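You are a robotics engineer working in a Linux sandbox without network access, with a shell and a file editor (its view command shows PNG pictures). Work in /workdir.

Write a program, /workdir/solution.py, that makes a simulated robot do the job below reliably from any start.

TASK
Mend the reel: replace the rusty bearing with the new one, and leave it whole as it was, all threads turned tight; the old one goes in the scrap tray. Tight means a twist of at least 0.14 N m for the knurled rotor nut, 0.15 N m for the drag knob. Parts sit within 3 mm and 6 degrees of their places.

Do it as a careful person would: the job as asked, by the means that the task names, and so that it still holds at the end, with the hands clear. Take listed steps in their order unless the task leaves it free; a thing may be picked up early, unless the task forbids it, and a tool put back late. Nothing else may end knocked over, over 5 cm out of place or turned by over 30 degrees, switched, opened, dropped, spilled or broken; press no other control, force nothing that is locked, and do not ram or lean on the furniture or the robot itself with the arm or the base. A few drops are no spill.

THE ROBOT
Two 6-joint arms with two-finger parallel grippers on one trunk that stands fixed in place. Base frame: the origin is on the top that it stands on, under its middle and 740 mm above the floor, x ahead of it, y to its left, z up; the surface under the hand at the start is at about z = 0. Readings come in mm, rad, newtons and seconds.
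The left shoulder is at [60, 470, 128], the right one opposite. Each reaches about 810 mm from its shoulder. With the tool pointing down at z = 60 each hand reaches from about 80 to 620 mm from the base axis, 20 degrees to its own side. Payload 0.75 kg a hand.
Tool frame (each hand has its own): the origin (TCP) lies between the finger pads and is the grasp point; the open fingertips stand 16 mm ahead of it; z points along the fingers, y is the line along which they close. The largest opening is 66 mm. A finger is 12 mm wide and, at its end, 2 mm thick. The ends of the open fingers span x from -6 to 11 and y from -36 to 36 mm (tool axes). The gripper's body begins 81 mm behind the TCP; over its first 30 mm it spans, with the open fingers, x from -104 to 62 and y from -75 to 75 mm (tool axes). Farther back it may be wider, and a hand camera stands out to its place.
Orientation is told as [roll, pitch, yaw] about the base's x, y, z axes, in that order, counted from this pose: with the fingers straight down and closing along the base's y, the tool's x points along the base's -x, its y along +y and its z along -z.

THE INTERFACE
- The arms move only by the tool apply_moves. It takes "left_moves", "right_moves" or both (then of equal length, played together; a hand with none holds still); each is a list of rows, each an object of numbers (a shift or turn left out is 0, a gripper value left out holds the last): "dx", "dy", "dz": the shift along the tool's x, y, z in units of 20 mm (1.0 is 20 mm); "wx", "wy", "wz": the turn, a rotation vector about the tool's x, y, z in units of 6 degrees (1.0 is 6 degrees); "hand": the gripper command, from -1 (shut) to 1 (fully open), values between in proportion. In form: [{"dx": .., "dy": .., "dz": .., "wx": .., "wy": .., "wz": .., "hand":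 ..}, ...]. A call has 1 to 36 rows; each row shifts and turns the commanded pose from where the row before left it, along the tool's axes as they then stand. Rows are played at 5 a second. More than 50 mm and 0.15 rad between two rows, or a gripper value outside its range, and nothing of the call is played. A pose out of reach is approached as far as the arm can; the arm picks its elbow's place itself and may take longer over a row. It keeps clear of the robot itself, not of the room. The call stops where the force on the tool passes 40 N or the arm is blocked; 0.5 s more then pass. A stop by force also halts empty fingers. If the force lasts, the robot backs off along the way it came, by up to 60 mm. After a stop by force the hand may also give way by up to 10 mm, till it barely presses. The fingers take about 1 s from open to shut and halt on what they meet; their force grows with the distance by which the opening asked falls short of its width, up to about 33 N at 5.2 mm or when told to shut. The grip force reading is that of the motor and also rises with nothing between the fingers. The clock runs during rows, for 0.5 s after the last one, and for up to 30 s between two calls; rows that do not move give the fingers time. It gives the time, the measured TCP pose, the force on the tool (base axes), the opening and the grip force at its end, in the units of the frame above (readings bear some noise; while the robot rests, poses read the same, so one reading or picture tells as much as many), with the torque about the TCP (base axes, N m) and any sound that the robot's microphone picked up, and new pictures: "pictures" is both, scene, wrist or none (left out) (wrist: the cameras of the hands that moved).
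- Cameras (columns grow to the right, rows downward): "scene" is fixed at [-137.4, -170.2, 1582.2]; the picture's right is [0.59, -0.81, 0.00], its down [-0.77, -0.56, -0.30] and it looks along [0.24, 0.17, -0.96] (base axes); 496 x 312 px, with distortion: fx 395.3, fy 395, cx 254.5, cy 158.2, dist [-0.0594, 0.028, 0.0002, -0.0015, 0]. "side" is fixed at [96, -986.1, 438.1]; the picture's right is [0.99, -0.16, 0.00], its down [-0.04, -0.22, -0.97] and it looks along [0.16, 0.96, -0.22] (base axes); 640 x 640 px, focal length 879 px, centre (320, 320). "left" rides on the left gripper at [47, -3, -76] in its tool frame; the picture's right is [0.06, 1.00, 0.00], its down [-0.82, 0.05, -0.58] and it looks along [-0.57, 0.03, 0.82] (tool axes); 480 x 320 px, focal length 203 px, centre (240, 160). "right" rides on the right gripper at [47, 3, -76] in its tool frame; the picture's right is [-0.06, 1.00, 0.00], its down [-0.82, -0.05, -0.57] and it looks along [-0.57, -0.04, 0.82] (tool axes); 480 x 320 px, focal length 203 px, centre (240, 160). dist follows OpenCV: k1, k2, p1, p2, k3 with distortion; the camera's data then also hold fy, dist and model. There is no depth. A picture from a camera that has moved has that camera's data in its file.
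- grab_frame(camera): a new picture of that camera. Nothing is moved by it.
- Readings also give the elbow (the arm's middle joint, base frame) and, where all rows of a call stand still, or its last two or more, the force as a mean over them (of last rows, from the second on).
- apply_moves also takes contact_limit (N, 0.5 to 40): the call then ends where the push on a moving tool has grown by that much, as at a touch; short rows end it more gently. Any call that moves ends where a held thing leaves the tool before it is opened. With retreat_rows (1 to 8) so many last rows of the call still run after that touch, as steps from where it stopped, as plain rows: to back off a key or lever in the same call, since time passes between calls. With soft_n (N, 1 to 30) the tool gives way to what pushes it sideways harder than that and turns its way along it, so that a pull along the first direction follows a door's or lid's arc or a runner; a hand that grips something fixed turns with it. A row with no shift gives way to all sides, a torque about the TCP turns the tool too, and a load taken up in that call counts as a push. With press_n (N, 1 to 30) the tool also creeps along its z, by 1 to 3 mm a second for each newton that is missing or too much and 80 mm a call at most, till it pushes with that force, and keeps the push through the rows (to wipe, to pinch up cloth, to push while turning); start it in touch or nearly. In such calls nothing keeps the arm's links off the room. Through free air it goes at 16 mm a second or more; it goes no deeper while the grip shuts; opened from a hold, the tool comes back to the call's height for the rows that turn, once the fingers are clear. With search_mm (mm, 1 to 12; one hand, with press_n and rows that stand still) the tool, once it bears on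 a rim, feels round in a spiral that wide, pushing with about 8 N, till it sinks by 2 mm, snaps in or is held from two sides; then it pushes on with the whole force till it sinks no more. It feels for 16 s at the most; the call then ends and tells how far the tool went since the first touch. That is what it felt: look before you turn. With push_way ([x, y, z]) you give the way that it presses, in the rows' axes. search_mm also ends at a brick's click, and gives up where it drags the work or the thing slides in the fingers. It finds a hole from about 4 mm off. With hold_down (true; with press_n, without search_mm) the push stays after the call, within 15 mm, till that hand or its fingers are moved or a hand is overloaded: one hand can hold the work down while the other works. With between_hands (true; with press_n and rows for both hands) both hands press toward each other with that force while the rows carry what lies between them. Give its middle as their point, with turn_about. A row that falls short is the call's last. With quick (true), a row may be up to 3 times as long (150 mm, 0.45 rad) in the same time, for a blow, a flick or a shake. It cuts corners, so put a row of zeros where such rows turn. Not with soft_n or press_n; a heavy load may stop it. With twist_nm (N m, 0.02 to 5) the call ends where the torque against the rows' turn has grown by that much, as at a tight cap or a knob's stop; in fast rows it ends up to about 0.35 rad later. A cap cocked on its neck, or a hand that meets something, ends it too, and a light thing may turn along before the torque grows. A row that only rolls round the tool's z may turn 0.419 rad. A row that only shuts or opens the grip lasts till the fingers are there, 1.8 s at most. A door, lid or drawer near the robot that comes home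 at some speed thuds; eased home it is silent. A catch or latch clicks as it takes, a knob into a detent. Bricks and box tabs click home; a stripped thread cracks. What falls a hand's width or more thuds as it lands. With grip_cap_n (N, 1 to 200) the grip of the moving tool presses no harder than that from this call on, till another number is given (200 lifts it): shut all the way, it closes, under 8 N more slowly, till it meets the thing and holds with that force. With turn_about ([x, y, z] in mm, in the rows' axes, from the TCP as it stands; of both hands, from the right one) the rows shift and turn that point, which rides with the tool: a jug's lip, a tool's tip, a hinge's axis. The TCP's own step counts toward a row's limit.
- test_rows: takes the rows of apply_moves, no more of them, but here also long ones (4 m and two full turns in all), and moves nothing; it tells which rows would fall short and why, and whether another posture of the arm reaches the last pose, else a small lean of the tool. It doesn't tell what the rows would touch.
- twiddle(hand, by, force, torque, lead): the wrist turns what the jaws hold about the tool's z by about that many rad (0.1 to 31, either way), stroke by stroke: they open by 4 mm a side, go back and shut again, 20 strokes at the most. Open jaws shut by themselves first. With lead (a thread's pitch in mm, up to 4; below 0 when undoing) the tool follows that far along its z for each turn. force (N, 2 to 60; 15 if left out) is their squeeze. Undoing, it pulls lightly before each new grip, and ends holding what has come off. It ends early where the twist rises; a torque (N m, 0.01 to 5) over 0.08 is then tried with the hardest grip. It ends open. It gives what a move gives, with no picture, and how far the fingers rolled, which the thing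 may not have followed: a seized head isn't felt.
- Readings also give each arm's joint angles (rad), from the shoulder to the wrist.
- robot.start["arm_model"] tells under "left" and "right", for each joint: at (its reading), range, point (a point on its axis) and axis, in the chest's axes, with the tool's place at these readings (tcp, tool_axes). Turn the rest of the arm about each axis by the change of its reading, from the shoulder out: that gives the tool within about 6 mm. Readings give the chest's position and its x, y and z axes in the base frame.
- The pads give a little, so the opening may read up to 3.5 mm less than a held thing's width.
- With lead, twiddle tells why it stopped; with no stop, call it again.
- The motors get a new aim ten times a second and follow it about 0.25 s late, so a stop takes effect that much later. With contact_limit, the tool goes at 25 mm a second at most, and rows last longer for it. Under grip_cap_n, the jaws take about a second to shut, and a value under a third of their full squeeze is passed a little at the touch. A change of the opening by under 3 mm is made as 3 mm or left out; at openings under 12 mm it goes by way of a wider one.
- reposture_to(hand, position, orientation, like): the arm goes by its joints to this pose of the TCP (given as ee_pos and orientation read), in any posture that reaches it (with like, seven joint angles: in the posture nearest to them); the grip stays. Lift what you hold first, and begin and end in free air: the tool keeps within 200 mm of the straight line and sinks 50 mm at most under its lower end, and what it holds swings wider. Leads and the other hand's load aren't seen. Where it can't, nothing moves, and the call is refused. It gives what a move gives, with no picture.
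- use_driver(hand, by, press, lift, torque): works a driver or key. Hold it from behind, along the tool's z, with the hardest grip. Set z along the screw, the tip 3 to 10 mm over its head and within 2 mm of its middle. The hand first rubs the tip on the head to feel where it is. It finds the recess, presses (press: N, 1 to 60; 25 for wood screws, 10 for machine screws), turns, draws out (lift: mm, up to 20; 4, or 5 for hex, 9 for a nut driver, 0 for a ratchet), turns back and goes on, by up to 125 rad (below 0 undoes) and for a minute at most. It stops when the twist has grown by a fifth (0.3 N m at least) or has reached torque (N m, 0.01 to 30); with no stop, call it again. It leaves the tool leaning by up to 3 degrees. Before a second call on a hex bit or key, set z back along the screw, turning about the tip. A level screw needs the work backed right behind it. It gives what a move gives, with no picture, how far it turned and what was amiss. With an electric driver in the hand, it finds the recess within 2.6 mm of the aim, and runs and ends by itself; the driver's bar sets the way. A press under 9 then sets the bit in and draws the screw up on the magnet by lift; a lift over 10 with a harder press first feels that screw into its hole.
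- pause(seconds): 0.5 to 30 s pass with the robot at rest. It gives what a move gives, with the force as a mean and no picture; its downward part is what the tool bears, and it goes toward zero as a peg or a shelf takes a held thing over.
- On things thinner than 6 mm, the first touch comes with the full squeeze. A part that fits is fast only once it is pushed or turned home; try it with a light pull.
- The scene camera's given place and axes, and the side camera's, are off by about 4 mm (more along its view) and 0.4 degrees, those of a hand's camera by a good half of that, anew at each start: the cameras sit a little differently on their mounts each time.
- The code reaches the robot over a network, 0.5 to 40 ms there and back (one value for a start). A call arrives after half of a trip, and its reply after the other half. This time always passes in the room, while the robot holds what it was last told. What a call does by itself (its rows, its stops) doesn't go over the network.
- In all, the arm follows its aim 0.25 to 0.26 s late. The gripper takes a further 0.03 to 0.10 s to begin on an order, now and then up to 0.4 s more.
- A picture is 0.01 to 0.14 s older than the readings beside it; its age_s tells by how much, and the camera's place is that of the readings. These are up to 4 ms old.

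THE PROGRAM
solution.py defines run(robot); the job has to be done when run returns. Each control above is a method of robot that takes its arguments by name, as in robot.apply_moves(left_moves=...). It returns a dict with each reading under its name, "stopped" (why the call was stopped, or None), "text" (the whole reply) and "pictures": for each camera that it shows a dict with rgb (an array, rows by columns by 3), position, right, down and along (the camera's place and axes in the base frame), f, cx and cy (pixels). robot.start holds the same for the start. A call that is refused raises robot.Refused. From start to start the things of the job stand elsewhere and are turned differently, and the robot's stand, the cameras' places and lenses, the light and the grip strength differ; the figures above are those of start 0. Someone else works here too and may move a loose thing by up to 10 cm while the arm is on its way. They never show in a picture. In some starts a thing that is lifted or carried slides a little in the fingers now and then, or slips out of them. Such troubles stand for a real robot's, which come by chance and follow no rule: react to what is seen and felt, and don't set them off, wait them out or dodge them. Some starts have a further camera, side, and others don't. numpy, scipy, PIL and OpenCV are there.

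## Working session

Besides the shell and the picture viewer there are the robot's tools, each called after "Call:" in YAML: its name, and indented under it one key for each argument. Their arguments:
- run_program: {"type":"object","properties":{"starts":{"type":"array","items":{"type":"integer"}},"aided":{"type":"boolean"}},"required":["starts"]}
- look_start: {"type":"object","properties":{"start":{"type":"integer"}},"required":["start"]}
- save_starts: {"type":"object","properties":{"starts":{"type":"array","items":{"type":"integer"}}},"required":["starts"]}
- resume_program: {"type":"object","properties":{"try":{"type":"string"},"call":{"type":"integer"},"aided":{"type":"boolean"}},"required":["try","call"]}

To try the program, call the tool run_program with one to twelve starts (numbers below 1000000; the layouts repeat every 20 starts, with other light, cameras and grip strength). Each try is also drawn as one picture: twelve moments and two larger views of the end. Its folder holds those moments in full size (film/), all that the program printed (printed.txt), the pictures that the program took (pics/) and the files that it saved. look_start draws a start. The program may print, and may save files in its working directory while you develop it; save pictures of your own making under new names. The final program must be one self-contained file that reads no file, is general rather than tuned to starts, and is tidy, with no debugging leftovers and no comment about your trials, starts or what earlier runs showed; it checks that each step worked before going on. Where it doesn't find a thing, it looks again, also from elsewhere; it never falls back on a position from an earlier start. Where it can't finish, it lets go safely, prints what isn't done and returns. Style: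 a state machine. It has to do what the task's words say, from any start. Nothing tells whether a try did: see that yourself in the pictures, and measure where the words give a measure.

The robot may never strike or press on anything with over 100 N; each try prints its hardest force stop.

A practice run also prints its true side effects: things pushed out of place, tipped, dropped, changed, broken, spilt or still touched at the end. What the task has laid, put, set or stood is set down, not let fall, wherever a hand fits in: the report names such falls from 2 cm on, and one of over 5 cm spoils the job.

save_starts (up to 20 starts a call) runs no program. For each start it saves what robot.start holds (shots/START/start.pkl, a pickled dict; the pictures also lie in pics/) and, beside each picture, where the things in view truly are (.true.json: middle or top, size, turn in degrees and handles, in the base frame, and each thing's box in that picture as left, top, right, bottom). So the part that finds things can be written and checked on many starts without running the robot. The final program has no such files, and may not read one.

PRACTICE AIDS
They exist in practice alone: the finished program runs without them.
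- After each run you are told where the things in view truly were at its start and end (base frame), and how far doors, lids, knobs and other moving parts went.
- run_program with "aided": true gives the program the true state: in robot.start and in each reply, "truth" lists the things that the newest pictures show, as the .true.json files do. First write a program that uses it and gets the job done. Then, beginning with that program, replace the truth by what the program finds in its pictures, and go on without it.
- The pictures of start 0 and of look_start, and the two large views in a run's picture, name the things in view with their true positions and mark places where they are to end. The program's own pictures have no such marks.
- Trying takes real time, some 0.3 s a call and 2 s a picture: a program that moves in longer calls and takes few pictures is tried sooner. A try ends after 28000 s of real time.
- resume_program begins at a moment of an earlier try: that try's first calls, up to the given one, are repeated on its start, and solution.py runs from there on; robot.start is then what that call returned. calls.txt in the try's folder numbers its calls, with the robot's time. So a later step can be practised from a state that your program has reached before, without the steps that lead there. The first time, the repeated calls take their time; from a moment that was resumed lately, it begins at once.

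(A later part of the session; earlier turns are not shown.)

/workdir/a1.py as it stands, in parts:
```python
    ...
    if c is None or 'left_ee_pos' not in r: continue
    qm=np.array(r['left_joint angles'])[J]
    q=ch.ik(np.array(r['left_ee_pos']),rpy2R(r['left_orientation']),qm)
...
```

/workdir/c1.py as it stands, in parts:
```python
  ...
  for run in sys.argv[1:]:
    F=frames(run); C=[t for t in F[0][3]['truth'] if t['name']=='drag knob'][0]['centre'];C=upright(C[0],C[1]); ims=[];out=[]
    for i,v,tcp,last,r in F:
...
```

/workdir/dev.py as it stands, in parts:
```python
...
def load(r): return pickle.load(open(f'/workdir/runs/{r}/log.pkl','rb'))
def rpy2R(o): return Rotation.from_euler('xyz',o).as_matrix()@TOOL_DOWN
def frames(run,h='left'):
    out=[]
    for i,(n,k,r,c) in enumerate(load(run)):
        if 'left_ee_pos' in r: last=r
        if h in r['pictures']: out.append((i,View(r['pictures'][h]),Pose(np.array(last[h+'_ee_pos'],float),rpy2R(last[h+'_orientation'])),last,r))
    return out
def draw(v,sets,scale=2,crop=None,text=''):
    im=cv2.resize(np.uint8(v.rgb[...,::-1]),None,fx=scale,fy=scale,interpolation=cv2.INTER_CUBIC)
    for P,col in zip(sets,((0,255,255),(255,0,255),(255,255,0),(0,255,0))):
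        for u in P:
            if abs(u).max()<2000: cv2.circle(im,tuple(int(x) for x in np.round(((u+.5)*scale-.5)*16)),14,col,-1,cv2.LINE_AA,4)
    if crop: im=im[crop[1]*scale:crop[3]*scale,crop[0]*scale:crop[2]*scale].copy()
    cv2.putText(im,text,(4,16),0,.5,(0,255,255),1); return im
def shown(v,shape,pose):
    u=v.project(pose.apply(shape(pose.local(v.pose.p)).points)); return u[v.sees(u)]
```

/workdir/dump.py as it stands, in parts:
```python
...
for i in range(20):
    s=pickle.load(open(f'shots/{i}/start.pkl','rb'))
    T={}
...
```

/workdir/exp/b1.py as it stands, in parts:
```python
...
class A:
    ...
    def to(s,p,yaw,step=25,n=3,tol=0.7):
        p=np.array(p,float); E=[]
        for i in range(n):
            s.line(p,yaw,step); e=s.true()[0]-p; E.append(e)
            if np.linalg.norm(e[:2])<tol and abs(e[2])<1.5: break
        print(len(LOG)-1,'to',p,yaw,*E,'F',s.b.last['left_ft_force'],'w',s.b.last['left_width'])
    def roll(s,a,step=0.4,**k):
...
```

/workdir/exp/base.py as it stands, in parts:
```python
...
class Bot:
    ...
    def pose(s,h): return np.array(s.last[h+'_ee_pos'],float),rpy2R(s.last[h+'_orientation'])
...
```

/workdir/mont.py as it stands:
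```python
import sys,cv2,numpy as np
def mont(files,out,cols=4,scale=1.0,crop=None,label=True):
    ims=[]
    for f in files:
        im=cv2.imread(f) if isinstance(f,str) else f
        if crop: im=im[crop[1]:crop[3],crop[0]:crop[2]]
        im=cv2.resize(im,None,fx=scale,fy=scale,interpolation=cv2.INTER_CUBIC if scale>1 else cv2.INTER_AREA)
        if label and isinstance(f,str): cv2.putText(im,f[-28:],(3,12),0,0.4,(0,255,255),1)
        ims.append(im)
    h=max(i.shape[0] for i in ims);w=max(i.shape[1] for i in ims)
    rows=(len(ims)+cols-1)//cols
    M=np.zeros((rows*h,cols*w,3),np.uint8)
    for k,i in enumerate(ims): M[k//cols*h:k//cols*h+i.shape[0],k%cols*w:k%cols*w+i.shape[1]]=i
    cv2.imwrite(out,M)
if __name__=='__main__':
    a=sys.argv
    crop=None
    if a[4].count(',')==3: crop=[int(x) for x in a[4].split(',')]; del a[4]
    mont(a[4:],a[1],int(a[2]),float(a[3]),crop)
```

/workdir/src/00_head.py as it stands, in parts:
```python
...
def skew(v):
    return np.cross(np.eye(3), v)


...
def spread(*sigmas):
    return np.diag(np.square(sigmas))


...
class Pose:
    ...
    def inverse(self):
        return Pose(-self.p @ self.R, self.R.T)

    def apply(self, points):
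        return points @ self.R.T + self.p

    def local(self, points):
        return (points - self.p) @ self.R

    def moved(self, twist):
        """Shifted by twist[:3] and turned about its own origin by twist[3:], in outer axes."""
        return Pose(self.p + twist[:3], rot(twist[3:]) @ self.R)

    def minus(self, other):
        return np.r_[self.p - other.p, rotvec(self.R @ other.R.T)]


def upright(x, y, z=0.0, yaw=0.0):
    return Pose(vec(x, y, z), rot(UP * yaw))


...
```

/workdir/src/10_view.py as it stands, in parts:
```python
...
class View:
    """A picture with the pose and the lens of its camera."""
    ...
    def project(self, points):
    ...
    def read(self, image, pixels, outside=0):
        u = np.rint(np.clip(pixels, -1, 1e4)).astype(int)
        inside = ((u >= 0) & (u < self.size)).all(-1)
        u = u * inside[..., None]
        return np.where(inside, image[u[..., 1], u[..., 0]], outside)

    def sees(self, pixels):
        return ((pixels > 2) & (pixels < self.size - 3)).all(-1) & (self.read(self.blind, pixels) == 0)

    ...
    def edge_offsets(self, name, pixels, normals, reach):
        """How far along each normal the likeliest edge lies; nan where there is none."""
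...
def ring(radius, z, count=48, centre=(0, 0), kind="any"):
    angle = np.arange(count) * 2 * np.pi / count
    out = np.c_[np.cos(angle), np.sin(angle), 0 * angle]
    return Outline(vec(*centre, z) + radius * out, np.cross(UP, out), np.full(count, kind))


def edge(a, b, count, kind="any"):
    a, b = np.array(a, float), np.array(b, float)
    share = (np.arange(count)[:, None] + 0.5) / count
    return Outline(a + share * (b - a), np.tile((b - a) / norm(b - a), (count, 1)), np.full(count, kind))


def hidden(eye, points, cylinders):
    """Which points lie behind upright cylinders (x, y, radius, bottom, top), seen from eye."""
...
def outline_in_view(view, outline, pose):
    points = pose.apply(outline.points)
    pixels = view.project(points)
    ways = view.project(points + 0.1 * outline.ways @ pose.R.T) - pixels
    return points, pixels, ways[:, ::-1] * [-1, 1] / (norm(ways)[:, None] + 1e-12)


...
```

View /workdir/v/a.jpg

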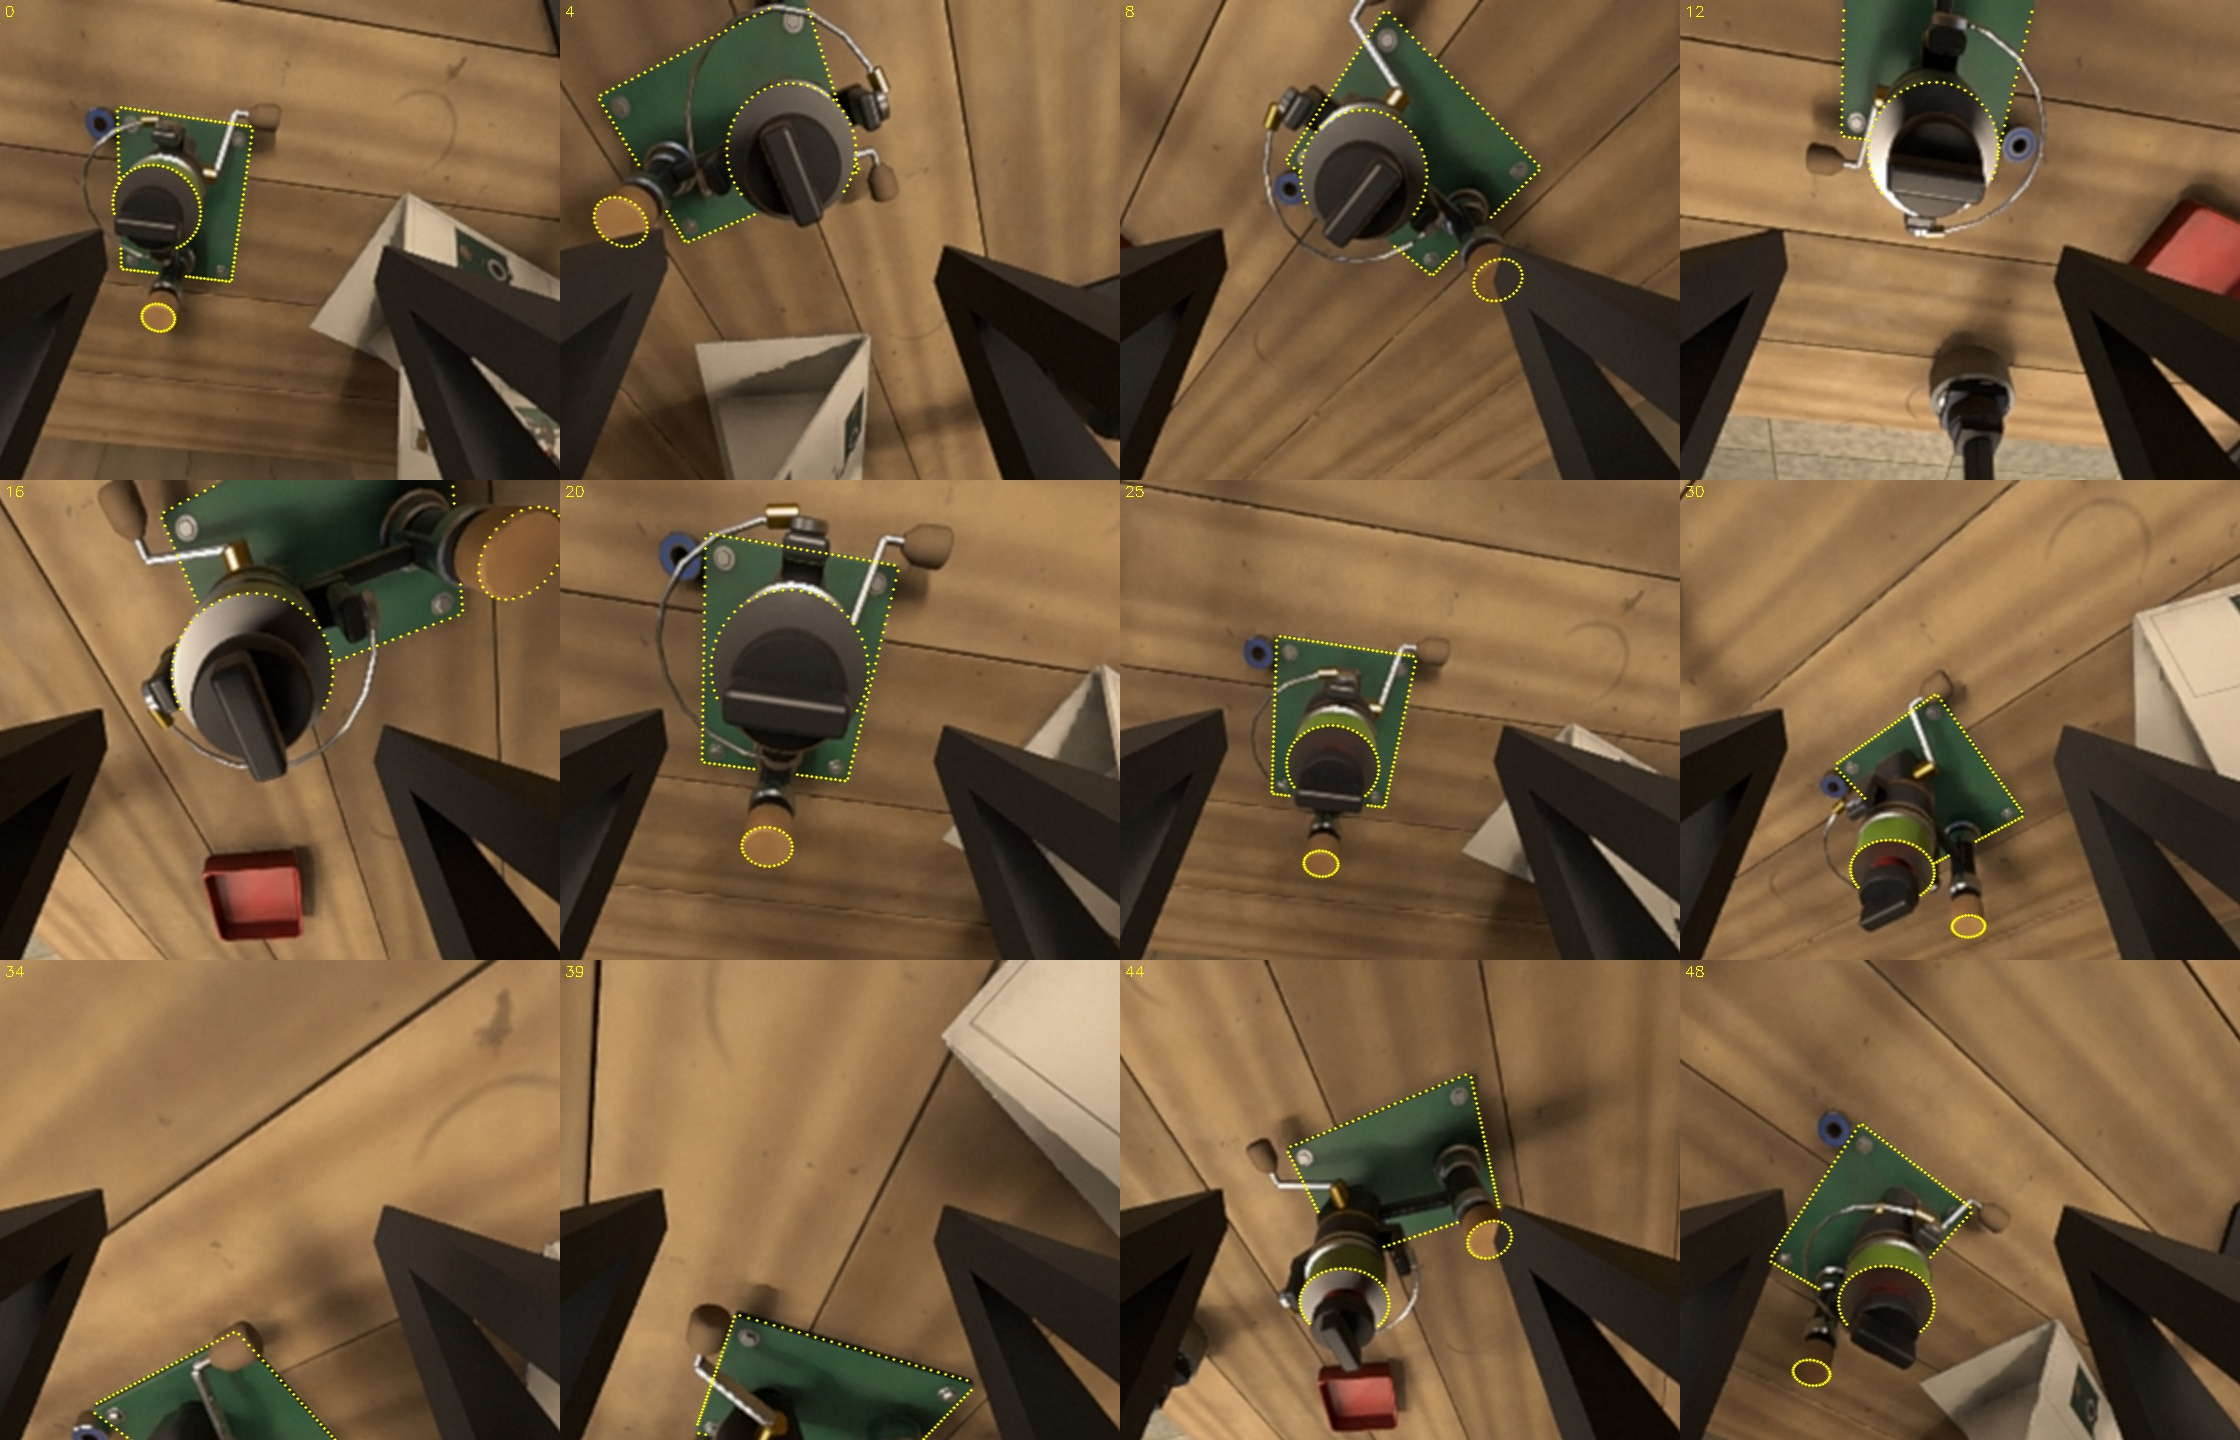

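```bash
cd /workdir; cat > c2.py <<'E'
from dev import *
from scipy.optimize import least_squares
D=[]
for i in range(20):
    s=pickle.load(open(f'shots/{i}/start.pkl','rb'))
    for h in('left','right'):
        v=View(s['pictures'][h]); tcp=Pose(np.array(s[h+'_ee_pos'],float),rpy2R(s[h+'_orientation'])); D.append([(i,h),v,tcp.inverse()@v.pose,s[h+'_width']])
NOM={}
for h in('left','right'):
    M=[d[2] for d in D if d[0][1]==h]; P=np.array([m.p for m in M]); r=Rotation.from_matrix([m.R for m in M]); print(h,P.mean(0),P.std(0),(r*r.mean().inv()).as_rotvec().std(0)/DEG, [round(d[1].focal[0],1) for d in D[:6]])
    NOM[h]=Pose(P.mean(0),r.mean().as_matrix())
print([d[3] for d in D])
for k in (0,11,12,19):
    for i,v,tcp,last,r in frames(f'010_start{k}')[-5:]: D.append([(k,'left'),v,None,last['left_width']])
G=dict(xa=-6,sa=-.4,xb=6,yo=2,xc=.2,yc=.6,dy=0,ya=0)
def fing(g,w):
    o=None
    for s in(-1,1):
        y=w/2+g['dy']
        f=edge((g['xa']+g['sa']*2,s*(y+2*g['ya']),14),(g['xa']+g['sa']*45,s*(y+45*g['ya']),-29),16)+edge((g['xa']+1.5,s*y,16),(g['xb']-1.5,s*y,16),10)+edge((g['xb']+g['xc']*1,s*(y+g['yo']+g['yc']),15),(g['xb']+g['xc']*22,s*(y+g['yo']+g['yc']*22),-6),16)
        o=f if o is None else o+f
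    return o
ims=[]
for d in D[:4]+D[-3:]:
    v=d[1]; v.pose=NOM[d[0][1]]; ims.append(draw(v,[v.project(fing(G,d[3]).points)],3,(100,80,380,260)))
mont(ims,'v/a.jpg',2)
E
python c2.py
```

```text
left [ 47.13  -2.22 -75.69] [0.84 1.03 0.15] [0.06 0.06 0.05] [np.float64(203.3), np.float64(203.3), np.float64(203.3), np.float64(203.3), np.float64(203.3), np.float64(203.3)]
right [ 46.75   3.03 -75.35] [0.6  0.58 0.14] [0.05 0.06 0.06] [np.float64(203.3), np.float64(203.3), np.float64(203.3), np.float64(203.3), np.float64(203.3), np.float64(203.3)]
[65.9, 65.9, 66.0, 66.0, 65.9, 65.9, 65.9, 65.9, 65.9, 65.9, 66.0, 66.0, 66.0, 66.0, 65.9, 65.9, 66.1, 66.1, 66.1, 66.1, 66.0, 66.0, 66.1, 66.1, 65.9, 65.9, 66.0, 66.0, 65.9, 65.9, 65.9, 65.9, 65.9, 65.9, 66.0, 66.0, 66.0, 66.0, 65.9, 65.9]
```

View /workdir/v/a.jpg

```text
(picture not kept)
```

```bash
cd /workdir; python - <<'E'
s=open('c2.py').read()
s=s[:s.index('ims=[]')].replace("G=dict(xa=-6,sa=-.4,xb=6,yo=2,xc=.2,yc=.6,dy=0,ya=0)","G=dict(xa=-5,sa=-.1,xb=7,yo=2,xc=.3,yc=.6,dy=0.3,ya=0.1)")
s+='''
keys=sorted(set(d[0] for d in D)); X={k:np.zeros(6) for k in keys}; O=Pose(np.zeros(3))
cov=spread(1.5,1.5,2,.005,.005,.005)
for d in D: d[1].pose=NOM[d[0][1]]
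best=[]
for sa in(-.3,-.1,.1):
  for ya in (.04,.08,.12,.16):
    g=dict(G,sa=sa,ya=ya); best.append((sum(fit(d[1],lambda e:fing(g,d[3]),O,cov,500,2).merit for d in (D[0],D[3],D[-3],D[-2])),sa,ya))
print(sorted(best)[::-1][:4]); G['sa'],G['ya']=max(best)[1:]
for d in D[:40]: X[d[0]]=fit(d[1],lambda e:fing(G,d[3]),O,cov,800,3).pose.minus(O)
names=list(G)
for w in (5,4,3,2,2):
    M=[]
    for d in D:
        P,u,n=outline_in_view(d[1],fing(G,d[3]),O.moved(X[d[0]])); off=d[1].edge_offsets('any',u,n,w); M.append((u+n*off[:,None],n))
    def f(z):
        g=dict(zip(names,z[:8])); x=dict(zip(keys,z[8:].reshape(-1,6))); c={}
        r=[]
        for d,(m,n) in zip(D,M):
            if d[3] not in c: c[d[3]]=fing(g,d[3]).points
            r.append(np.nan_to_num(((d[1].project(O.moved(x[d[0]]).apply(c[d[3]]))-m)*n).sum(1)))
        return np.concatenate(r+[(z[8:].reshape(-1,6)/[1.5,1.5,2,.005,.005,.005]).ravel()*.25,(z[:8]-[G[k] for k in names])*.1])
    r=least_squares(f,np.r_[[G[k] for k in names],np.ravel([X[k] for k in keys])],loss='soft_l1',f_scale=.3,x_scale='jac',max_nfev=4)
    G=dict(zip(names,r.x[:8]));X=dict(zip(keys,r.x[8:].reshape(-1,6))); print({k:round(float(v),3) for k,v in G.items()},np.median(abs(r.fun)))
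Z=np.array([X[k] for k in keys]);print(Z.mean(0),Z.std(0)*[1,1,1,57,57,57]);print([(k,X[k,'left']) for k in (0,11,12,19)])
ims=[]
for d in D[:4]+D[-3:-1]:
    v=d[1]; ims.append(draw(v,[v.project(O.moved(X[d[0]]).apply(fing(G,d[3]).points))],3,(100,80,380,260)))
mont(ims,'v/a.jpg',2)
'''
open('c2.py','w').write(s)
E
time python c2.py
```

```text
left [ 47.13  -2.22 -75.69] [0.84 1.03 0.15] [0.06 0.06 0.05] [np.float64(203.3), np.float64(203.3), np.float64(203.3), np.float64(203.3), np.float64(203.3), np.float64(203.3)]
right [ 46.75   3.03 -75.35] [0.6  0.58 0.14] [0.05 0.06 0.06] [np.float64(203.3), np.float64(203.3), np.float64(203.3), np.float64(203.3), np.float64(203.3), np.float64(203.3)]
[65.9, 65.9, 66.0, 66.0, 65.9, 65.9, 65.9, 65.9, 65.9, 65.9, 66.0, 66.0, 66.0, 66.0, 65.9, 65.9, 66.1, 66.1, 66.1, 66.1, 66.0, 66.0, 66.1, 66.1, 65.9, 65.9, 66.0, 66.0, 65.9, 65.9, 65.9, 65.9, 65.9, 65.9, 66.0, 66.0, 66.0, 66.0, 65.9, 65.9]
[(np.float64(71.15167586663271), -0.3, 0.08), (np.float64(68.94523884266547), -0.1, 0.04), (np.float64(66.56646609138181), -0.3, 0.12), (np.float64(65.93350725885068), 0.1, 0.04)]
{'xa': -3.491, 'sa': -0.298, 'xb': 6.562, 'yo': -0.761, 'xc': 0.259, 'yc': 0.302, 'dy': 0.126, 'ya': 0.087} 0.49197849367955504
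{'xa': -3.491, 'sa': -0.298, 'xb': 6.562, 'yo': -0.761, 'xc': 0.259, 'yc': 0.302, 'dy': 0.126, 'ya': 0.087} 0.5833305306672616
{'xa': -3.491, 'sa': -0.298, 'xb': 6.562, 'yo': -0.761, 'xc': 0.259, 'yc': 0.302, 'dy': 0.126, 'ya': 0.087} 0.563655674452455
{'xa': -3.519, 'sa': -0.299, 'xb': 6.635, 'yo': -0.521, 'xc': 0.262, 'yc': 0.314, 'dy': 0.147, 'ya': 0.087} 0.3255732509362272
{'xa': -3.585, 'sa': -0.302, 'xb': 6.679, 'yo': -0.248, 'xc': 0.266, 'yc': 0.335, 'dy': 0.158, 'ya': 0.086} 0.24742510919872537
[ 1.31  0.59  0.88 -0.    0.02  0.  ] [1.7  1.16 3.05 0.48 0.83 0.35]
[(0, array([ 3.33,  0.92, -1.33, -0.  ,  0.03, -0.  ])), (11, array([ 1.55,  1.38, -1.75,  0.  ,  0.02,  0.  ])), (12, array([-1.83,  0.46,  4.08, -0.  ,  0.01,  0.  ])), (19, array([ 1.74,  1.78,  1.13, -0.01,  0.01,  0.  ]))]
real	0m16.577s
user	0m16.987s
sys	0m0.668s
```

View /workdir/v/a.jpg

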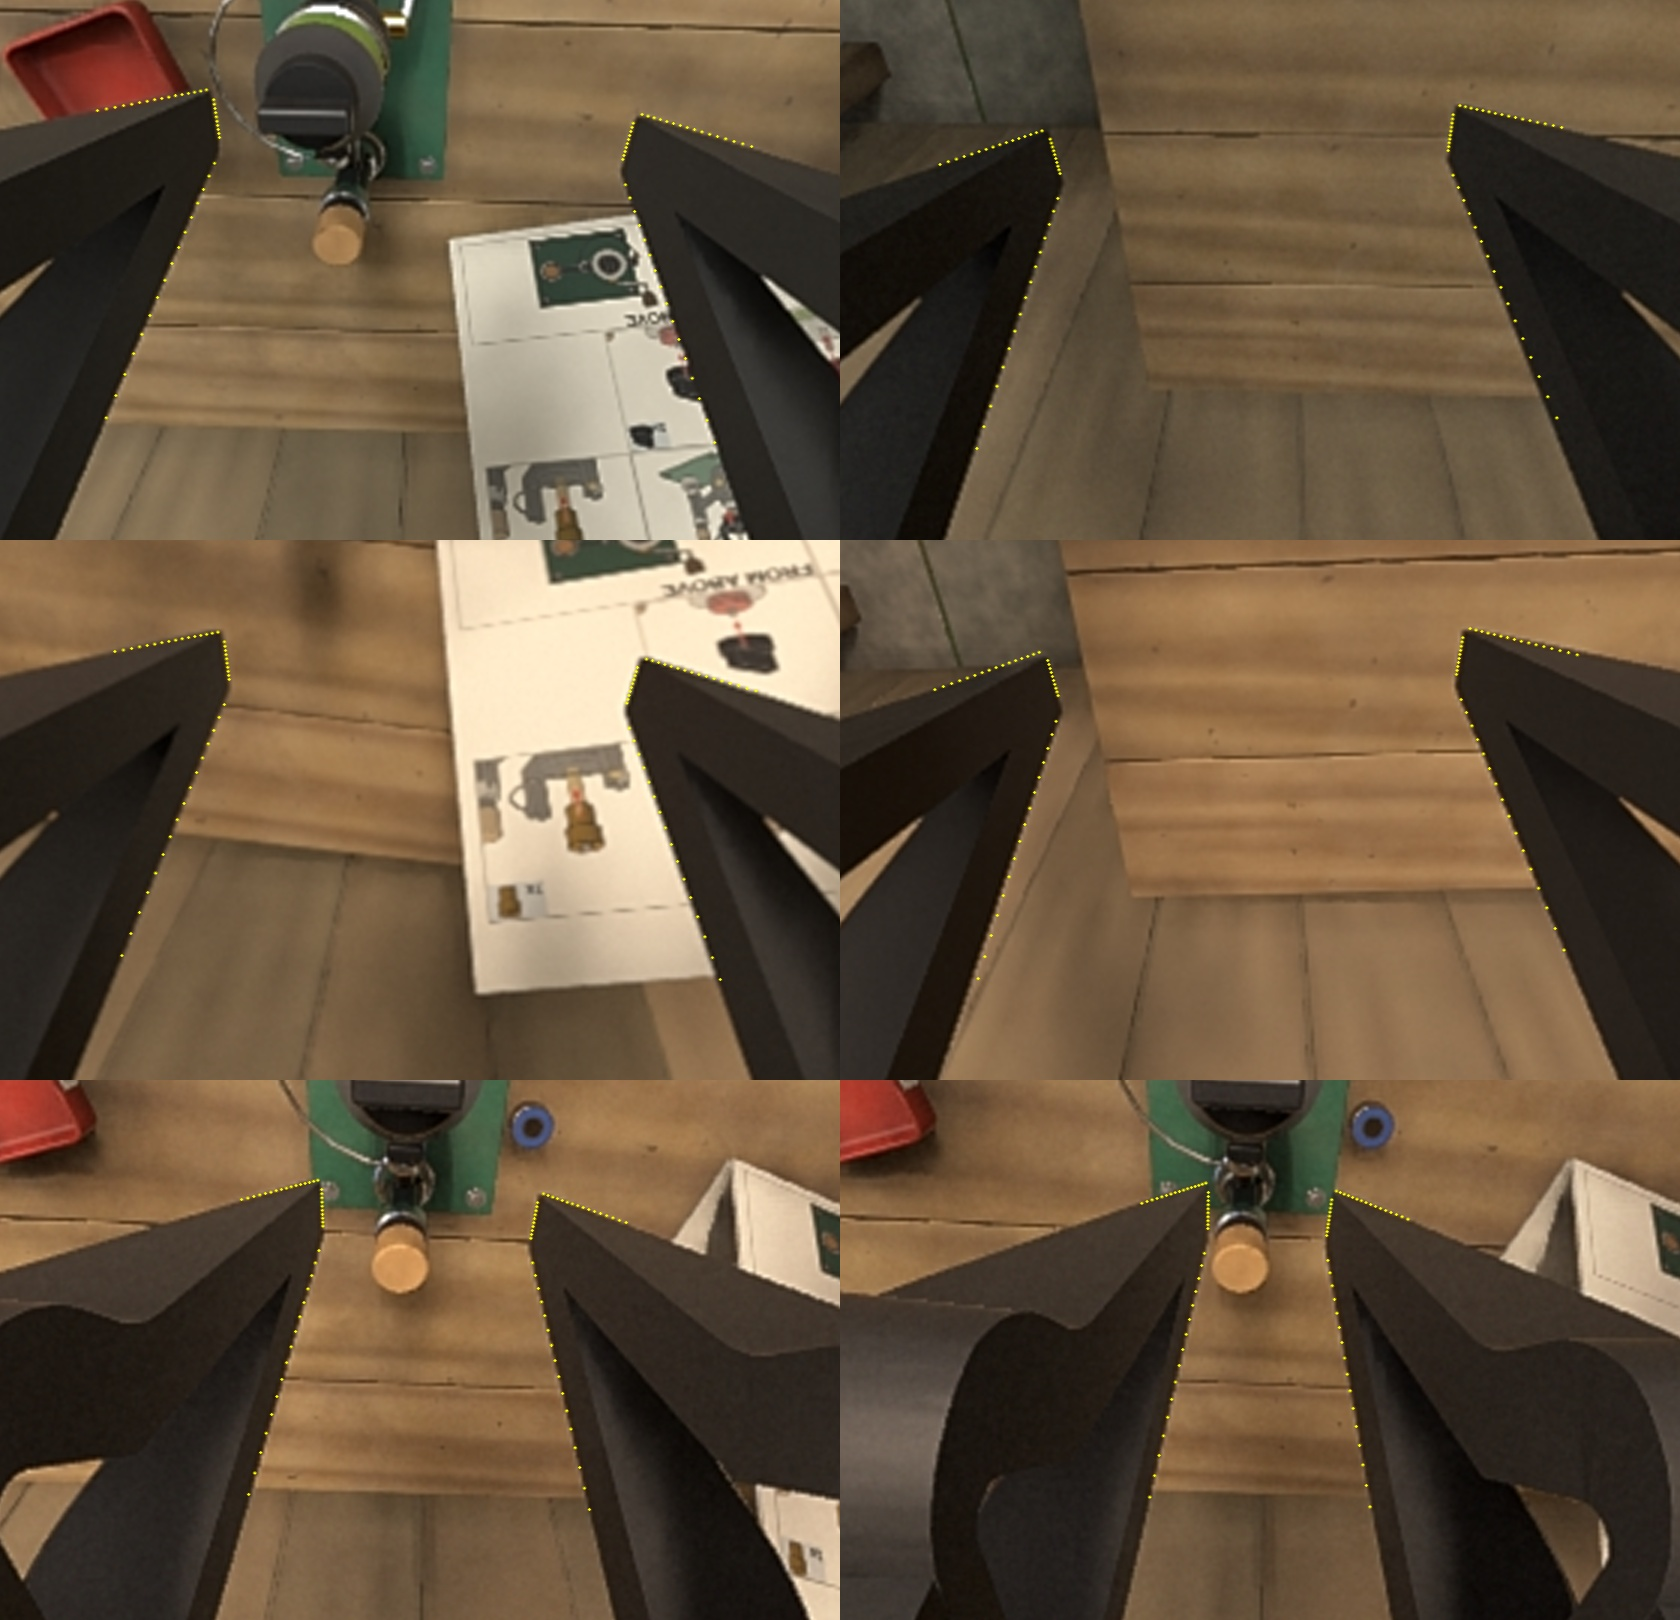

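```bash
cd /workdir; cat >> dev.py <<'E'
def gn(f,z,width,n=2,eps=1e-4):
    """f(z)->(pixel residuals, prior residuals)"""
    for _ in range(n):
        r,p=f(z); r0=np.r_[r,p]; Jm=np.stack([(np.concatenate(f(z+eps*e))-r0)/eps for e in np.eye(len(z))],1); d=np.zeros(len(z))
        for k in range(6):
            w=np.r_[1/(1+((r0+Jm@d)[:len(r)]/width)**2),np.ones(len(p))]
            H=Jm.T*w@Jm; d=-np.linalg.solve(H,Jm.T@(w*r0))
        z=z+d
    return z,f(z)[0],H
E
python - <<'E'
s=open('c2.py').read()
s=s.replace("return np.concatenate(r+[(z[8:].reshape(-1,6)/[1.5,1.5,2,.005,.005,.005]).ravel()*.25,(z[:8]-[G[k] for k in names])*.1])","return np.concatenate(r),np.r_[(z[8:].reshape(-1,6)/[1.5,1.5,2,.004,.004,.004]).ravel()*.3,(z[:8]-[G[k] for k in names])*.1]")
a=s.index("    r=least_squares");b=s.index("Z=np")
s=s[:a]+"""    z,r,H=gn(f,np.r_[[G[k] for k in names],np.ravel([X[k] for k in keys])],w/5,1)
    G=dict(zip(names,z[:8]));X=dict(zip(keys,z[8:].reshape(-1,6))); print({k:round(float(v),3) for k,v in G.items()},np.median(abs(r)))
"""+s[b:]
s=s.replace("(5,4,3,2,2)","(5,4,4,3,3,2,2)")
open('c2.py','w').write(s)
E
time python c2.py | tail -9
```

```text
{'xa': -1.558, 'sa': -0.367, 'xb': 8.19, 'yo': 0.127, 'xc': 0.181, 'yc': 0.703, 'dy': -0.078, 'ya': 0.102} 0.20017105999695667
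{'xa': -1.456, 'sa': -0.367, 'xb': 8.115, 'yo': 2.976, 'xc': 0.218, 'yc': 0.32, 'dy': -0.116, 'ya': 0.103} 0.08445716791154018
{'xa': -1.454, 'sa': -0.366, 'xb': 8.174, 'yo': 2.419, 'xc': 0.206, 'yc': 0.41, 'dy': -0.118, 'ya': 0.103} 0.07330633910311042
{'xa': -1.467, 'sa': -0.366, 'xb': 8.214, 'yo': 2.186, 'xc': 0.2, 'yc': 0.441, 'dy': -0.11, 'ya': 0.102} 0.07060594151323399
{'xa': -1.467, 'sa': -0.366, 'xb': 8.218, 'yo': 2.166, 'xc': 0.2, 'yc': 0.442, 'dy': -0.109, 'ya': 0.102} 0.06988075185775192
{'xa': -1.493, 'sa': -0.365, 'xb': 8.218, 'yo': 2.098, 'xc': 0.199, 'yc': 0.443, 'dy': -0.092, 'ya': 0.102} 0.06865472414894494
{'xa': -1.495, 'sa': -0.365, 'xb': 8.217, 'yo': 2.099, 'xc': 0.199, 'yc': 0.443, 'dy': -0.091, 'ya': 0.102} 0.0686884551513148
[ 0.    0.59 -0.19 -0.    0.    0.  ] [1.69 1.14 2.76 0.21 0.13 0.21]
[(0, array([ 2.08,  1.01, -2.63,  0.  , -0.  ,  0.  ])), (11, array([ 0.12,  1.43, -2.88,  0.  , -0.01,  0.  ])), (12, array([-2.96,  0.49,  1.87,  0.  , -0.  ,  0.  ])), (19, array([ 0.26,  1.83, -0.13,  0.  ,  0.  ,  0.  ]))]
real	0m13.000s
user	0m13.351s
sys	0m0.531s
```

```bash
cd /workdir; cat > src/20_hand.py <<'E'


# ---------------------------------------------------------------- the hand in its own picture

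def finger_outline(width):
    """The edges that a hand's camera sees of its two fingers, in the tool frame."""
    def finger(side):
        y = side * (width / 2 - 0.1)
        return (edge((-2.2, y + side * 0.2, 14), (-17.9, y + side * 4.6, -29), 16)
                + edge((0, y, 16), (6.7, y, 16), 10)
                + edge((8.4, y + side * 2.55, 15), (12.6, y + side * 11.85, -6), 16))
    return finger(-1) + finger(1)


def blind_fingers(view, tool, width):
    """Marks the part of the picture that the fingers cover."""
    for side in (-1, 1):
        corners = vec((8.7, -0.5, 16.5), (-2, -0.5, 16.5), (-36, 8.5, -72), (-20, 90, -60), (22, 90, -40), (22, 30, -40))
        corners[:, 1] = side * (corners[:, 1] + width / 2)
        cv2.fillPoly(view.blind, [np.int32(np.rint(view.project(tool.apply(corners))))], 1)
    view.blind = cv2.dilate(view.blind, np.ones((3, 3), np.uint8))
E
cat > c3.py <<'E'
from dev import *
G=dict(x0=-37,x1=133,y=65,ckx=100,ckz=150.5,ckr=13.8,sr=29,sx0=-25,sx1=121,sy=53,sz=7,scr=6,kr=20,kz=197)
def reel(eye,g):
    cs=[(g['x0'],-g['y']),(g['x1'],-g['y']),(g['x1'],g['y']),(g['x0'],g['y'])]
    vis=[eye[1]<-65,eye[0]>133,eye[1]>65,eye[0]<-37]
    o=ring(g['sr'],172,60)+ring(g['ckr'],g['ckz'],32,(g['ckx'],0))
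    for i in range(4):
        z=0 if vis[i] else 6; o=o+edge(cs[i]+(z,),cs[(i+1)%4]+(z,),30,'green')
    for x in (g['sx0'],g['sx1']):
        for y in (-g['sy'],g['sy']): o=o+ring(g['scr'],g['sz'],10,(x,y))
    return o
OCC=[(0,0,28.5,30,172),(0,0,20,184,212),(100,0,13.5,0,150)]
def shape(eye):
    o=reel(eye,G); return o[~hidden(eye,o.points,OCC)]
O=Pose(np.zeros(3));D=[]
for k in (0,11,12,19):
    F=frames(f'010_start{k}'); C=[t for t in F[0][3]['truth'] if t['name']=='drag knob'][0]['centre'];C=upright(C[0],C[1])
    m0=F[0][2].inverse()@F[0][1].pose; ms=[]
    for i,v,tcp,last,r in F:
        v.pose=m0; f=fit(v,lambda e:finger_outline(last['left_width']),O,spread(2.5,2.5,3,.004,.004,.004),800,3); ms.append(f.pose.minus(O))
    ms=np.array(ms); m=O.moved(np.median(ms,0)).inverse()@m0; print(k,m.p,ms.std(0)[:3],ms[-5:,:3].tolist().__repr__()[:0],ms[-5:,2])
    for i,v,tcp,last,r in F[:-3]:
        v.pose=tcp@m; blind_fingers(v,tcp,last['left_width'])
        A=np.eye(6);A[:3,3:]=-skew(C.p-tcp.p)
        f=fit(v,shape,C,A@spread(4,4,4,.05,.05,.05)@A.T,3000,6)
        e=(C@f.pose.inverse()@tcp).minus(tcp); v.gaps={}
        D.append(dict(k=k,i=i,v=v,tcp=tcp,m=m,C=C,e=e,q=np.array(last['left_joint angles'])[[0,1,3,4,5,6]],w=last['left_width']))
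names=list(G);nG=len(names)
def res(d,g,e):
    v=d['v']; v.pose=d['tcp'].moved(e)@d['m']; m,n,ok=d['M']
    return ((v.project(d['C'].apply(reel(d['eye'],g).points))-m)*n).sum(1)[ok]
for w in (3,3,2,2,2):
    Hs=np.zeros((nG,nG));bs=np.zeros(nG)
    for d in D:
        v=d['v']; v.pose=d['tcp'].moved(d['e'])@d['m']; d['eye']=eye=d['C'].local(v.pose.p); o=reel(eye,G); P,u,n=outline_in_view(v,o,d['C']); off=np.zeros(len(u))
        for kind in set(o.kinds): s=o.kinds==kind; off[s]=v.edge_offsets(kind,u[s],n[s],w)
        ok=v.sees(u)&~np.isnan(off)&~hidden(eye,o.points,OCC); d['M']=(u+n*off[:,None],n,ok)
        z=np.r_[[G[k] for k in names],d['e']]; f=lambda z:res(d,dict(zip(names,z[:nG])),z[nG:]); r=f(z); Jm=np.stack([(f(z+1e-4*e)-r)/1e-4 for e in np.eye(len(z))],1)
        W=1/(1+(r/(w/4))**2)**2; H=Jm.T*W@Jm; b=-Jm.T@(W*r); d['H0']=H[nG:,nG:].copy(); H[nG:,nG:]+=np.diag([.003]*3+[30]*3); d['H'],d['b'],d['r']=H,b,r
        K=H[:nG,nG:]@np.linalg.inv(H[nG:,nG:]); Hs+=H[:nG,:nG]-K@H[nG:,:nG]; bs+=b[:nG]-K@b[nG:]
    dg=np.linalg.solve(Hs+np.eye(nG)*.1,bs)
    for d in D: d['e']=d['e']+np.linalg.solve(d['H'][nG:,nG:],d['b'][nG:]-d['H'][nG:,:nG]@dg)
    G={k:G[k]+x for k,x in zip(names,dg)}; print({k:round(float(v),2) for k,v in G.items()},np.median(abs(np.concatenate([d['r'] for d in D]))))
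for d in D:
    if d['k'] in(11,12): print(d['k'],d['i'],d['tcp'].p,d['q'][5].round(1),d['e'][:3],d['e'][3:]/DEG,np.sqrt(np.diag(np.linalg.inv(d['H0']+1e-6*np.eye(6))))*[.5,.5,.5,28,28,28])
ims=[draw(d['v'],[shown(d['v'],shape,d['C'])],3,(140,0,380,200),str(d['i'])) for d in D[1:50:9]]; mont(ims,'v/a.jpg',3)
for d in D: d['pic']=None; d.pop('v'); d['tcp']=(d['tcp'].p,d['tcp'].R); d['m']=(d['m'].p,d['m'].R); d['C']=d['C'].p
pickle.dump(D,open('v/err.pkl','wb'))
E
time python c3.py
```

```text
0 [ 44.86  -3.39 -73.1 ] [0.21 0.04 0.5 ]  [-2.31 -2.19 -1.83 -2.24  0.31]
11 [ 46.87  -3.75 -72.92] [0.12 0.07 0.27]  [-3.   -2.81 -3.13 -2.82 -1.62]
12 [ 50.2   -2.69 -77.49] [0.24 0.04 0.57]  [ 1.66  1.52  2.07  0.75 -1.44]
19 [ 47.04  -4.09 -75.51] [0.12 0.03 0.26]  [ 0.03 -0.07 -0.15 -0.84  1.12]
{'x0': -38.12, 'x1': 132.05, 'y': 64.92, 'ckx': 100.21, 'ckz': 149.89, 'ckr': 13.84, 'sr': 29.13, 'sx0': -26.04, 'sx1': 119.99, 'sy': 52.96, 'sz': 6.97, 'scr': 6.32, 'kr': 20.0, 'kz': 197.0} 0.17511264234310453
{'x0': -38.65, 'x1': 131.62, 'y': 64.94, 'ckx': 100.37, 'ckz': 149.58, 'ckr': 13.87, 'sr': 29.2, 'sx0': -26.42, 'sx1': 119.43, 'sy': 52.77, 'sz': 6.83, 'scr': 6.63, 'kr': 20.0, 'kz': 197.0} 0.1566947549513399
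{'x0': -38.97, 'x1': 131.34, 'y': 64.96, 'ckx': 100.49, 'ckz': 149.39, 'ckr': 13.91, 'sr': 29.23, 'sx0': -26.58, 'sx1': 119.04, 'sy': 52.64, 'sz': 6.75, 'scr': 6.82, 'kr': 20.0, 'kz': 197.0} 0.14686165004603996
{'x0': -39.18, 'x1': 131.19, 'y': 64.99, 'ckx': 100.6, 'ckz': 149.26, 'ckr': 13.94, 'sr': 29.26, 'sx0': -26.73, 'sx1': 118.82, 'sy': 52.58, 'sz': 6.71, 'scr': 6.93, 'kr': 20.0, 'kz': 197.0} 0.1365427374791572
{'x0': -39.31, 'x1': 131.12, 'y': 65.01, 'ckx': 100.7, 'ckz': 149.18, 'ckr': 13.96, 'sr': 29.29, 'sx0': -26.82, 'sx1': 118.71, 'sy': 52.57, 'sz': 6.69, 'scr': 6.98, 'kr': 20.0, 'kz': 197.0} 0.13266131281544277
11 0 [252.4 143.1 363. ] 1.0 [-0.24  5.94  5.53] [-0.42  2.4   4.2 ] [0.38 0.36 0.44 0.07 0.06 0.09]
11 2 [300.4 102.4 303.1] 1.0 [-0.38  5.44  5.16] [-0.67  2.51  4.35] [0.22 0.2  0.29 0.05 0.05 0.08]
11 4 [300.9  99.2 288.9] 2.0 [0.97 5.04 4.33] [-0.79  2.46  4.5 ] [0.2  0.2  0.31 0.06 0.05 0.08]
11 6 [300.6  99.2 287.9] 1.0 [0.11 5.36 4.8 ] [-0.68  2.63  4.57] [0.2  0.18 0.27 0.05 0.05 0.07]
11 8 [299.6 100.8 287.2] -0.1 [0.4  5.47 3.93] [-0.41  2.49  4.71] [0.24 0.25 0.35 0.06 0.06 0.08]
11 10 [300.8  99.9 293.3] -1.1 [1.42 5.84 4.43] [-0.43  2.47  4.52] [0.21 0.19 0.35 0.05 0.06 0.07]
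11 12 [300.3 100.8 288.6] -2.1 [1.52 5.21 3.01] [-0.5   2.25  4.55] [0.37 0.23 0.56 0.07 0.14 0.33]
11 14 [300.5 100.4 243.9] -2.1 [1.42 5.02 3.31] [-0.65  2.41  4.98] [0.22 0.16 0.4  0.06 0.13 0.28]
11 16 [299.8  99.9 243. ] -1.1 [1.06 5.2  3.17] [-0.46  2.57  4.89] [0.12 0.12 0.19 0.05 0.05 0.06]
11 18 [299.5 100.1 245.3] -0.1 [-0.09  5.05  3.85] [-0.57  2.67  4.92] [0.15 0.15 0.33 0.05 0.05 0.08]
11 20 [299.9 100.5 246.2] 1.0 [0.23 4.59 4.  ] [-0.76  2.79  4.87] [0.17 0.13 0.21 0.04 0.05 0.07]
11 22 [300.6  98.9 247.1] 2.0 [0.58 4.42 3.97] [-0.96  2.68  4.81] [0.15 0.16 0.32 0.05 0.05 0.08]
11 25 [220.7 100.8 319.9] 1.2 [-0.41  5.91  5.89] [-0.33  2.76  4.5 ] [0.37 0.31 0.4  0.06 0.07 0.09]
11 27 [220.2 100.1 249.8] 1.2 [-0.72  5.57  4.48] [-0.41  2.87  4.95] [0.28 0.23 0.28 0.05 0.06 0.09]
11 30 [193.8 205.6 301.3] 0.3 [-3.02  5.82  5.05] [-0.19  2.78  4.99] [0.51 0.64 0.42 0.1  0.08 0.12]
11 32 [165.7 234.6 202.8] 0.4 [-1.37  3.8   6.65] [0.83 3.33 5.37] [0.5  0.54 0.3  0.11 0.07 0.14]
11 34 [166.  235.7 121.3] 0.4 [-3.53  8.96  3.72] [-0.45  2.97  5.86] [0.71 1.07 1.56 0.24 0.2  0.22]
11 37 [272.  248.2 301.9] -0.6 [-2.11  2.76  5.9 ] [-0.26  2.55  5.04] [0.55 0.67 0.38 0.12 0.07 0.12]
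11 39 [265.6 287.5 121.9] -0.7 [-2.    8.14 -2.79] [-2.16  2.15  6.12] [0.93 0.55 0.91 0.16 0.21 0.17]
11 41 [267.6 286.7  61.7] -0.7 [-1.27  4.45  0.31] [-1.05  2.19  6.73] [0.64 0.53 0.63 0.11 0.15 0.17]
11 44 [358.6 206.4 300.6] -1.4 [-0.06  4.01  4.65] [-0.63  2.25  4.77] [0.5  0.55 0.38 0.1  0.08 0.11]
11 46 [205.8  44.7 292.2] 1.8 [0.32 5.14 5.45] [-0.17  2.61  4.44] [0.37 0.42 0.35 0.07 0.07 0.12]
11 48 [205.5  44.5 292.9] 1.8 [-0.04  4.93  5.49] [-0.18  2.57  4.46] [0.36 0.42 0.35 0.07 0.07 0.12]
11 50 [205.   44.2 292.7] 1.8 [0.12 4.63 5.64] [-0.12  2.64  4.7 ] [0.4  0.46 0.37 0.08 0.08 0.13]
12 0 [262.7 124.2 362.8] 1.0 [-2.08  1.72  3.87] [-0.17  0.28  3.71] [0.3  0.31 0.4  0.06 0.06 0.09]
12 2 [250.7 150.7 301.6] 1.0 [-0.83  0.83  3.93] [-0.12  0.52  3.87] [0.28 0.21 0.29 0.05 0.06 0.07]
12 4 [249.5 151.5 291.3] 2.1 [-1.27  0.22  3.4 ] [-0.27  0.43  3.75] [0.21 0.22 0.3  0.06 0.05 0.08]
12 6 [248.6 151.1 292.1] 1.0 [-1.26  0.84  3.97] [-0.22  0.43  4.  ] [0.26 0.19 0.27 0.05 0.06 0.07]
12 8 [249.8 151.2 293.4] -0.0 [-1.52  1.26  3.37] [-0.07  0.4   3.83] [0.21 0.21 0.34 0.05 0.05 0.08]
12 10 [250.  151.4 293.9] -1.1 [-0.39  1.51  3.42] [-0.09  0.33  3.79] [0.2  0.19 0.36 0.05 0.06 0.08]
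12 12 [249.8 150.5 290. ] -2.1 [0.14 0.94 2.73] [-0.13  0.28  3.78] [0.28 0.2  0.5  0.05 0.1  0.18]
12 14 [249.7 151.  246.9] -2.1 [-0.05  0.84  2.93] [-0.18  0.24  3.91] [0.23 0.14 0.39 0.05 0.13 0.24]
12 16 [249.8 150.8 247.5] -1.1 [-0.15  1.11  2.79] [-0.09  0.35  3.68] [0.13 0.12 0.22 0.05 0.05 0.06]
12 18 [251.  149.4 247.5] -0.0 [-1.38  0.91  3.17] [-0.11  0.33  3.72] [0.14 0.14 0.32 0.05 0.05 0.08]
12 20 [248.5 151.  244. ] 1.0 [-1.4   0.34  3.16] [-0.15  0.43  3.76] [0.15 0.13 0.21 0.04 0.05 0.07]
12 22 [249.9 151.4 246.4] 2.1 [-1.22 -0.11  2.77] [-0.26  0.27  3.84] [0.15 0.14 0.31 0.05 0.05 0.08]
12 25 [168.2 151.2 323.2] 1.2 [-2.52  1.4   4.71] [-0.08  0.58  3.77] [0.38 0.33 0.4  0.06 0.07 0.1 ]
12 27 [168.5 152.2 254.1] 1.2 [-2.28  0.43  4.05] [-0.11  0.56  3.8 ] [0.32 0.23 0.31 0.05 0.07 0.09]
12 29 [141.4 259.3 303.2] 0.4 [-3.21  2.75  4.75] [-0.06  0.44  3.85] [0.54 0.65 0.43 0.1  0.08 0.12]
12 31 [114.9 287.1 204.1] 0.5 [-4.16  3.24  3.45] [-0.09  0.5   3.97] [0.48 0.52 0.28 0.09 0.07 0.13]
12 33 [116.3 286.1 121.8] 0.5 [-2.9   4.27  5.06] [-0.03  0.92  3.72] [0.72 1.14 1.51 0.27 0.18 0.23]
12 36 [222.6 300.1 301.1] -0.6 [-2.67  4.27  3.96] [-0.22  0.26  3.89] [0.58 0.64 0.37 0.11 0.08 0.13]
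12 38 [216.8 337.6 121.8] -0.7 [-0.39  4.44  0.21] [-0.86  0.41  3.94] [0.87 0.54 0.94 0.16 0.2  0.16]
12 40 [216.8 336.8  61.4] -0.7 [-0.28  1.41  0.47] [-0.23  0.29  4.11] [0.61 0.53 0.69 0.12 0.14 0.16]
12 43 [309.  256.9 302.1] -1.4 [-1.1   1.47  4.12] [0.06 0.19 3.96] [0.5  0.54 0.41 0.1  0.08 0.12]
12 45 [358.4 170.8 262.6] -2.2 [-0.16  0.93  2.62] [-0.19  0.09  3.97] [0.31 0.21 0.27 0.05 0.07 0.07]
12 48 [249.7  90.5 263.1] 2.7 [-0.53 -0.27  3.7 ] [-0.35  0.4   3.68] [0.24 0.34 0.36 0.08 0.06 0.1 ]
12 50 [194.3  56.4 262.7] 2.3 [-1.51 -0.18  4.14] [-0.38  0.47  3.83] [0.35 0.4  0.29 0.08 0.07 0.11]
12 52 [154.1  96.2 290.5] 1.9 [-2.14 -0.02  4.  ] [-0.12  0.5   3.83] [0.38 0.41 0.36 0.07 0.07 0.12]
12 54 [248.2 152.1 343. ] 1.0 [-1.55  1.27  3.97] [-0.12  0.53  3.81] [0.33 0.26 0.37 0.06 0.06 0.08]
12 56 [248.7 152.4 343.4] 1.0 [-1.47  1.22  3.9 ] [-0.09  0.57  3.82] [0.33 0.26 0.37 0.06 0.06 0.08]
12 58 [248.7 152.3 343.2] 1.0 [-1.44  1.44  4.15] [-0.13  0.55  3.69] [0.32 0.26 0.36 0.06 0.06 0.08]
real	0m39.985s
user	0m37.433s
sys	0m1.350s
```

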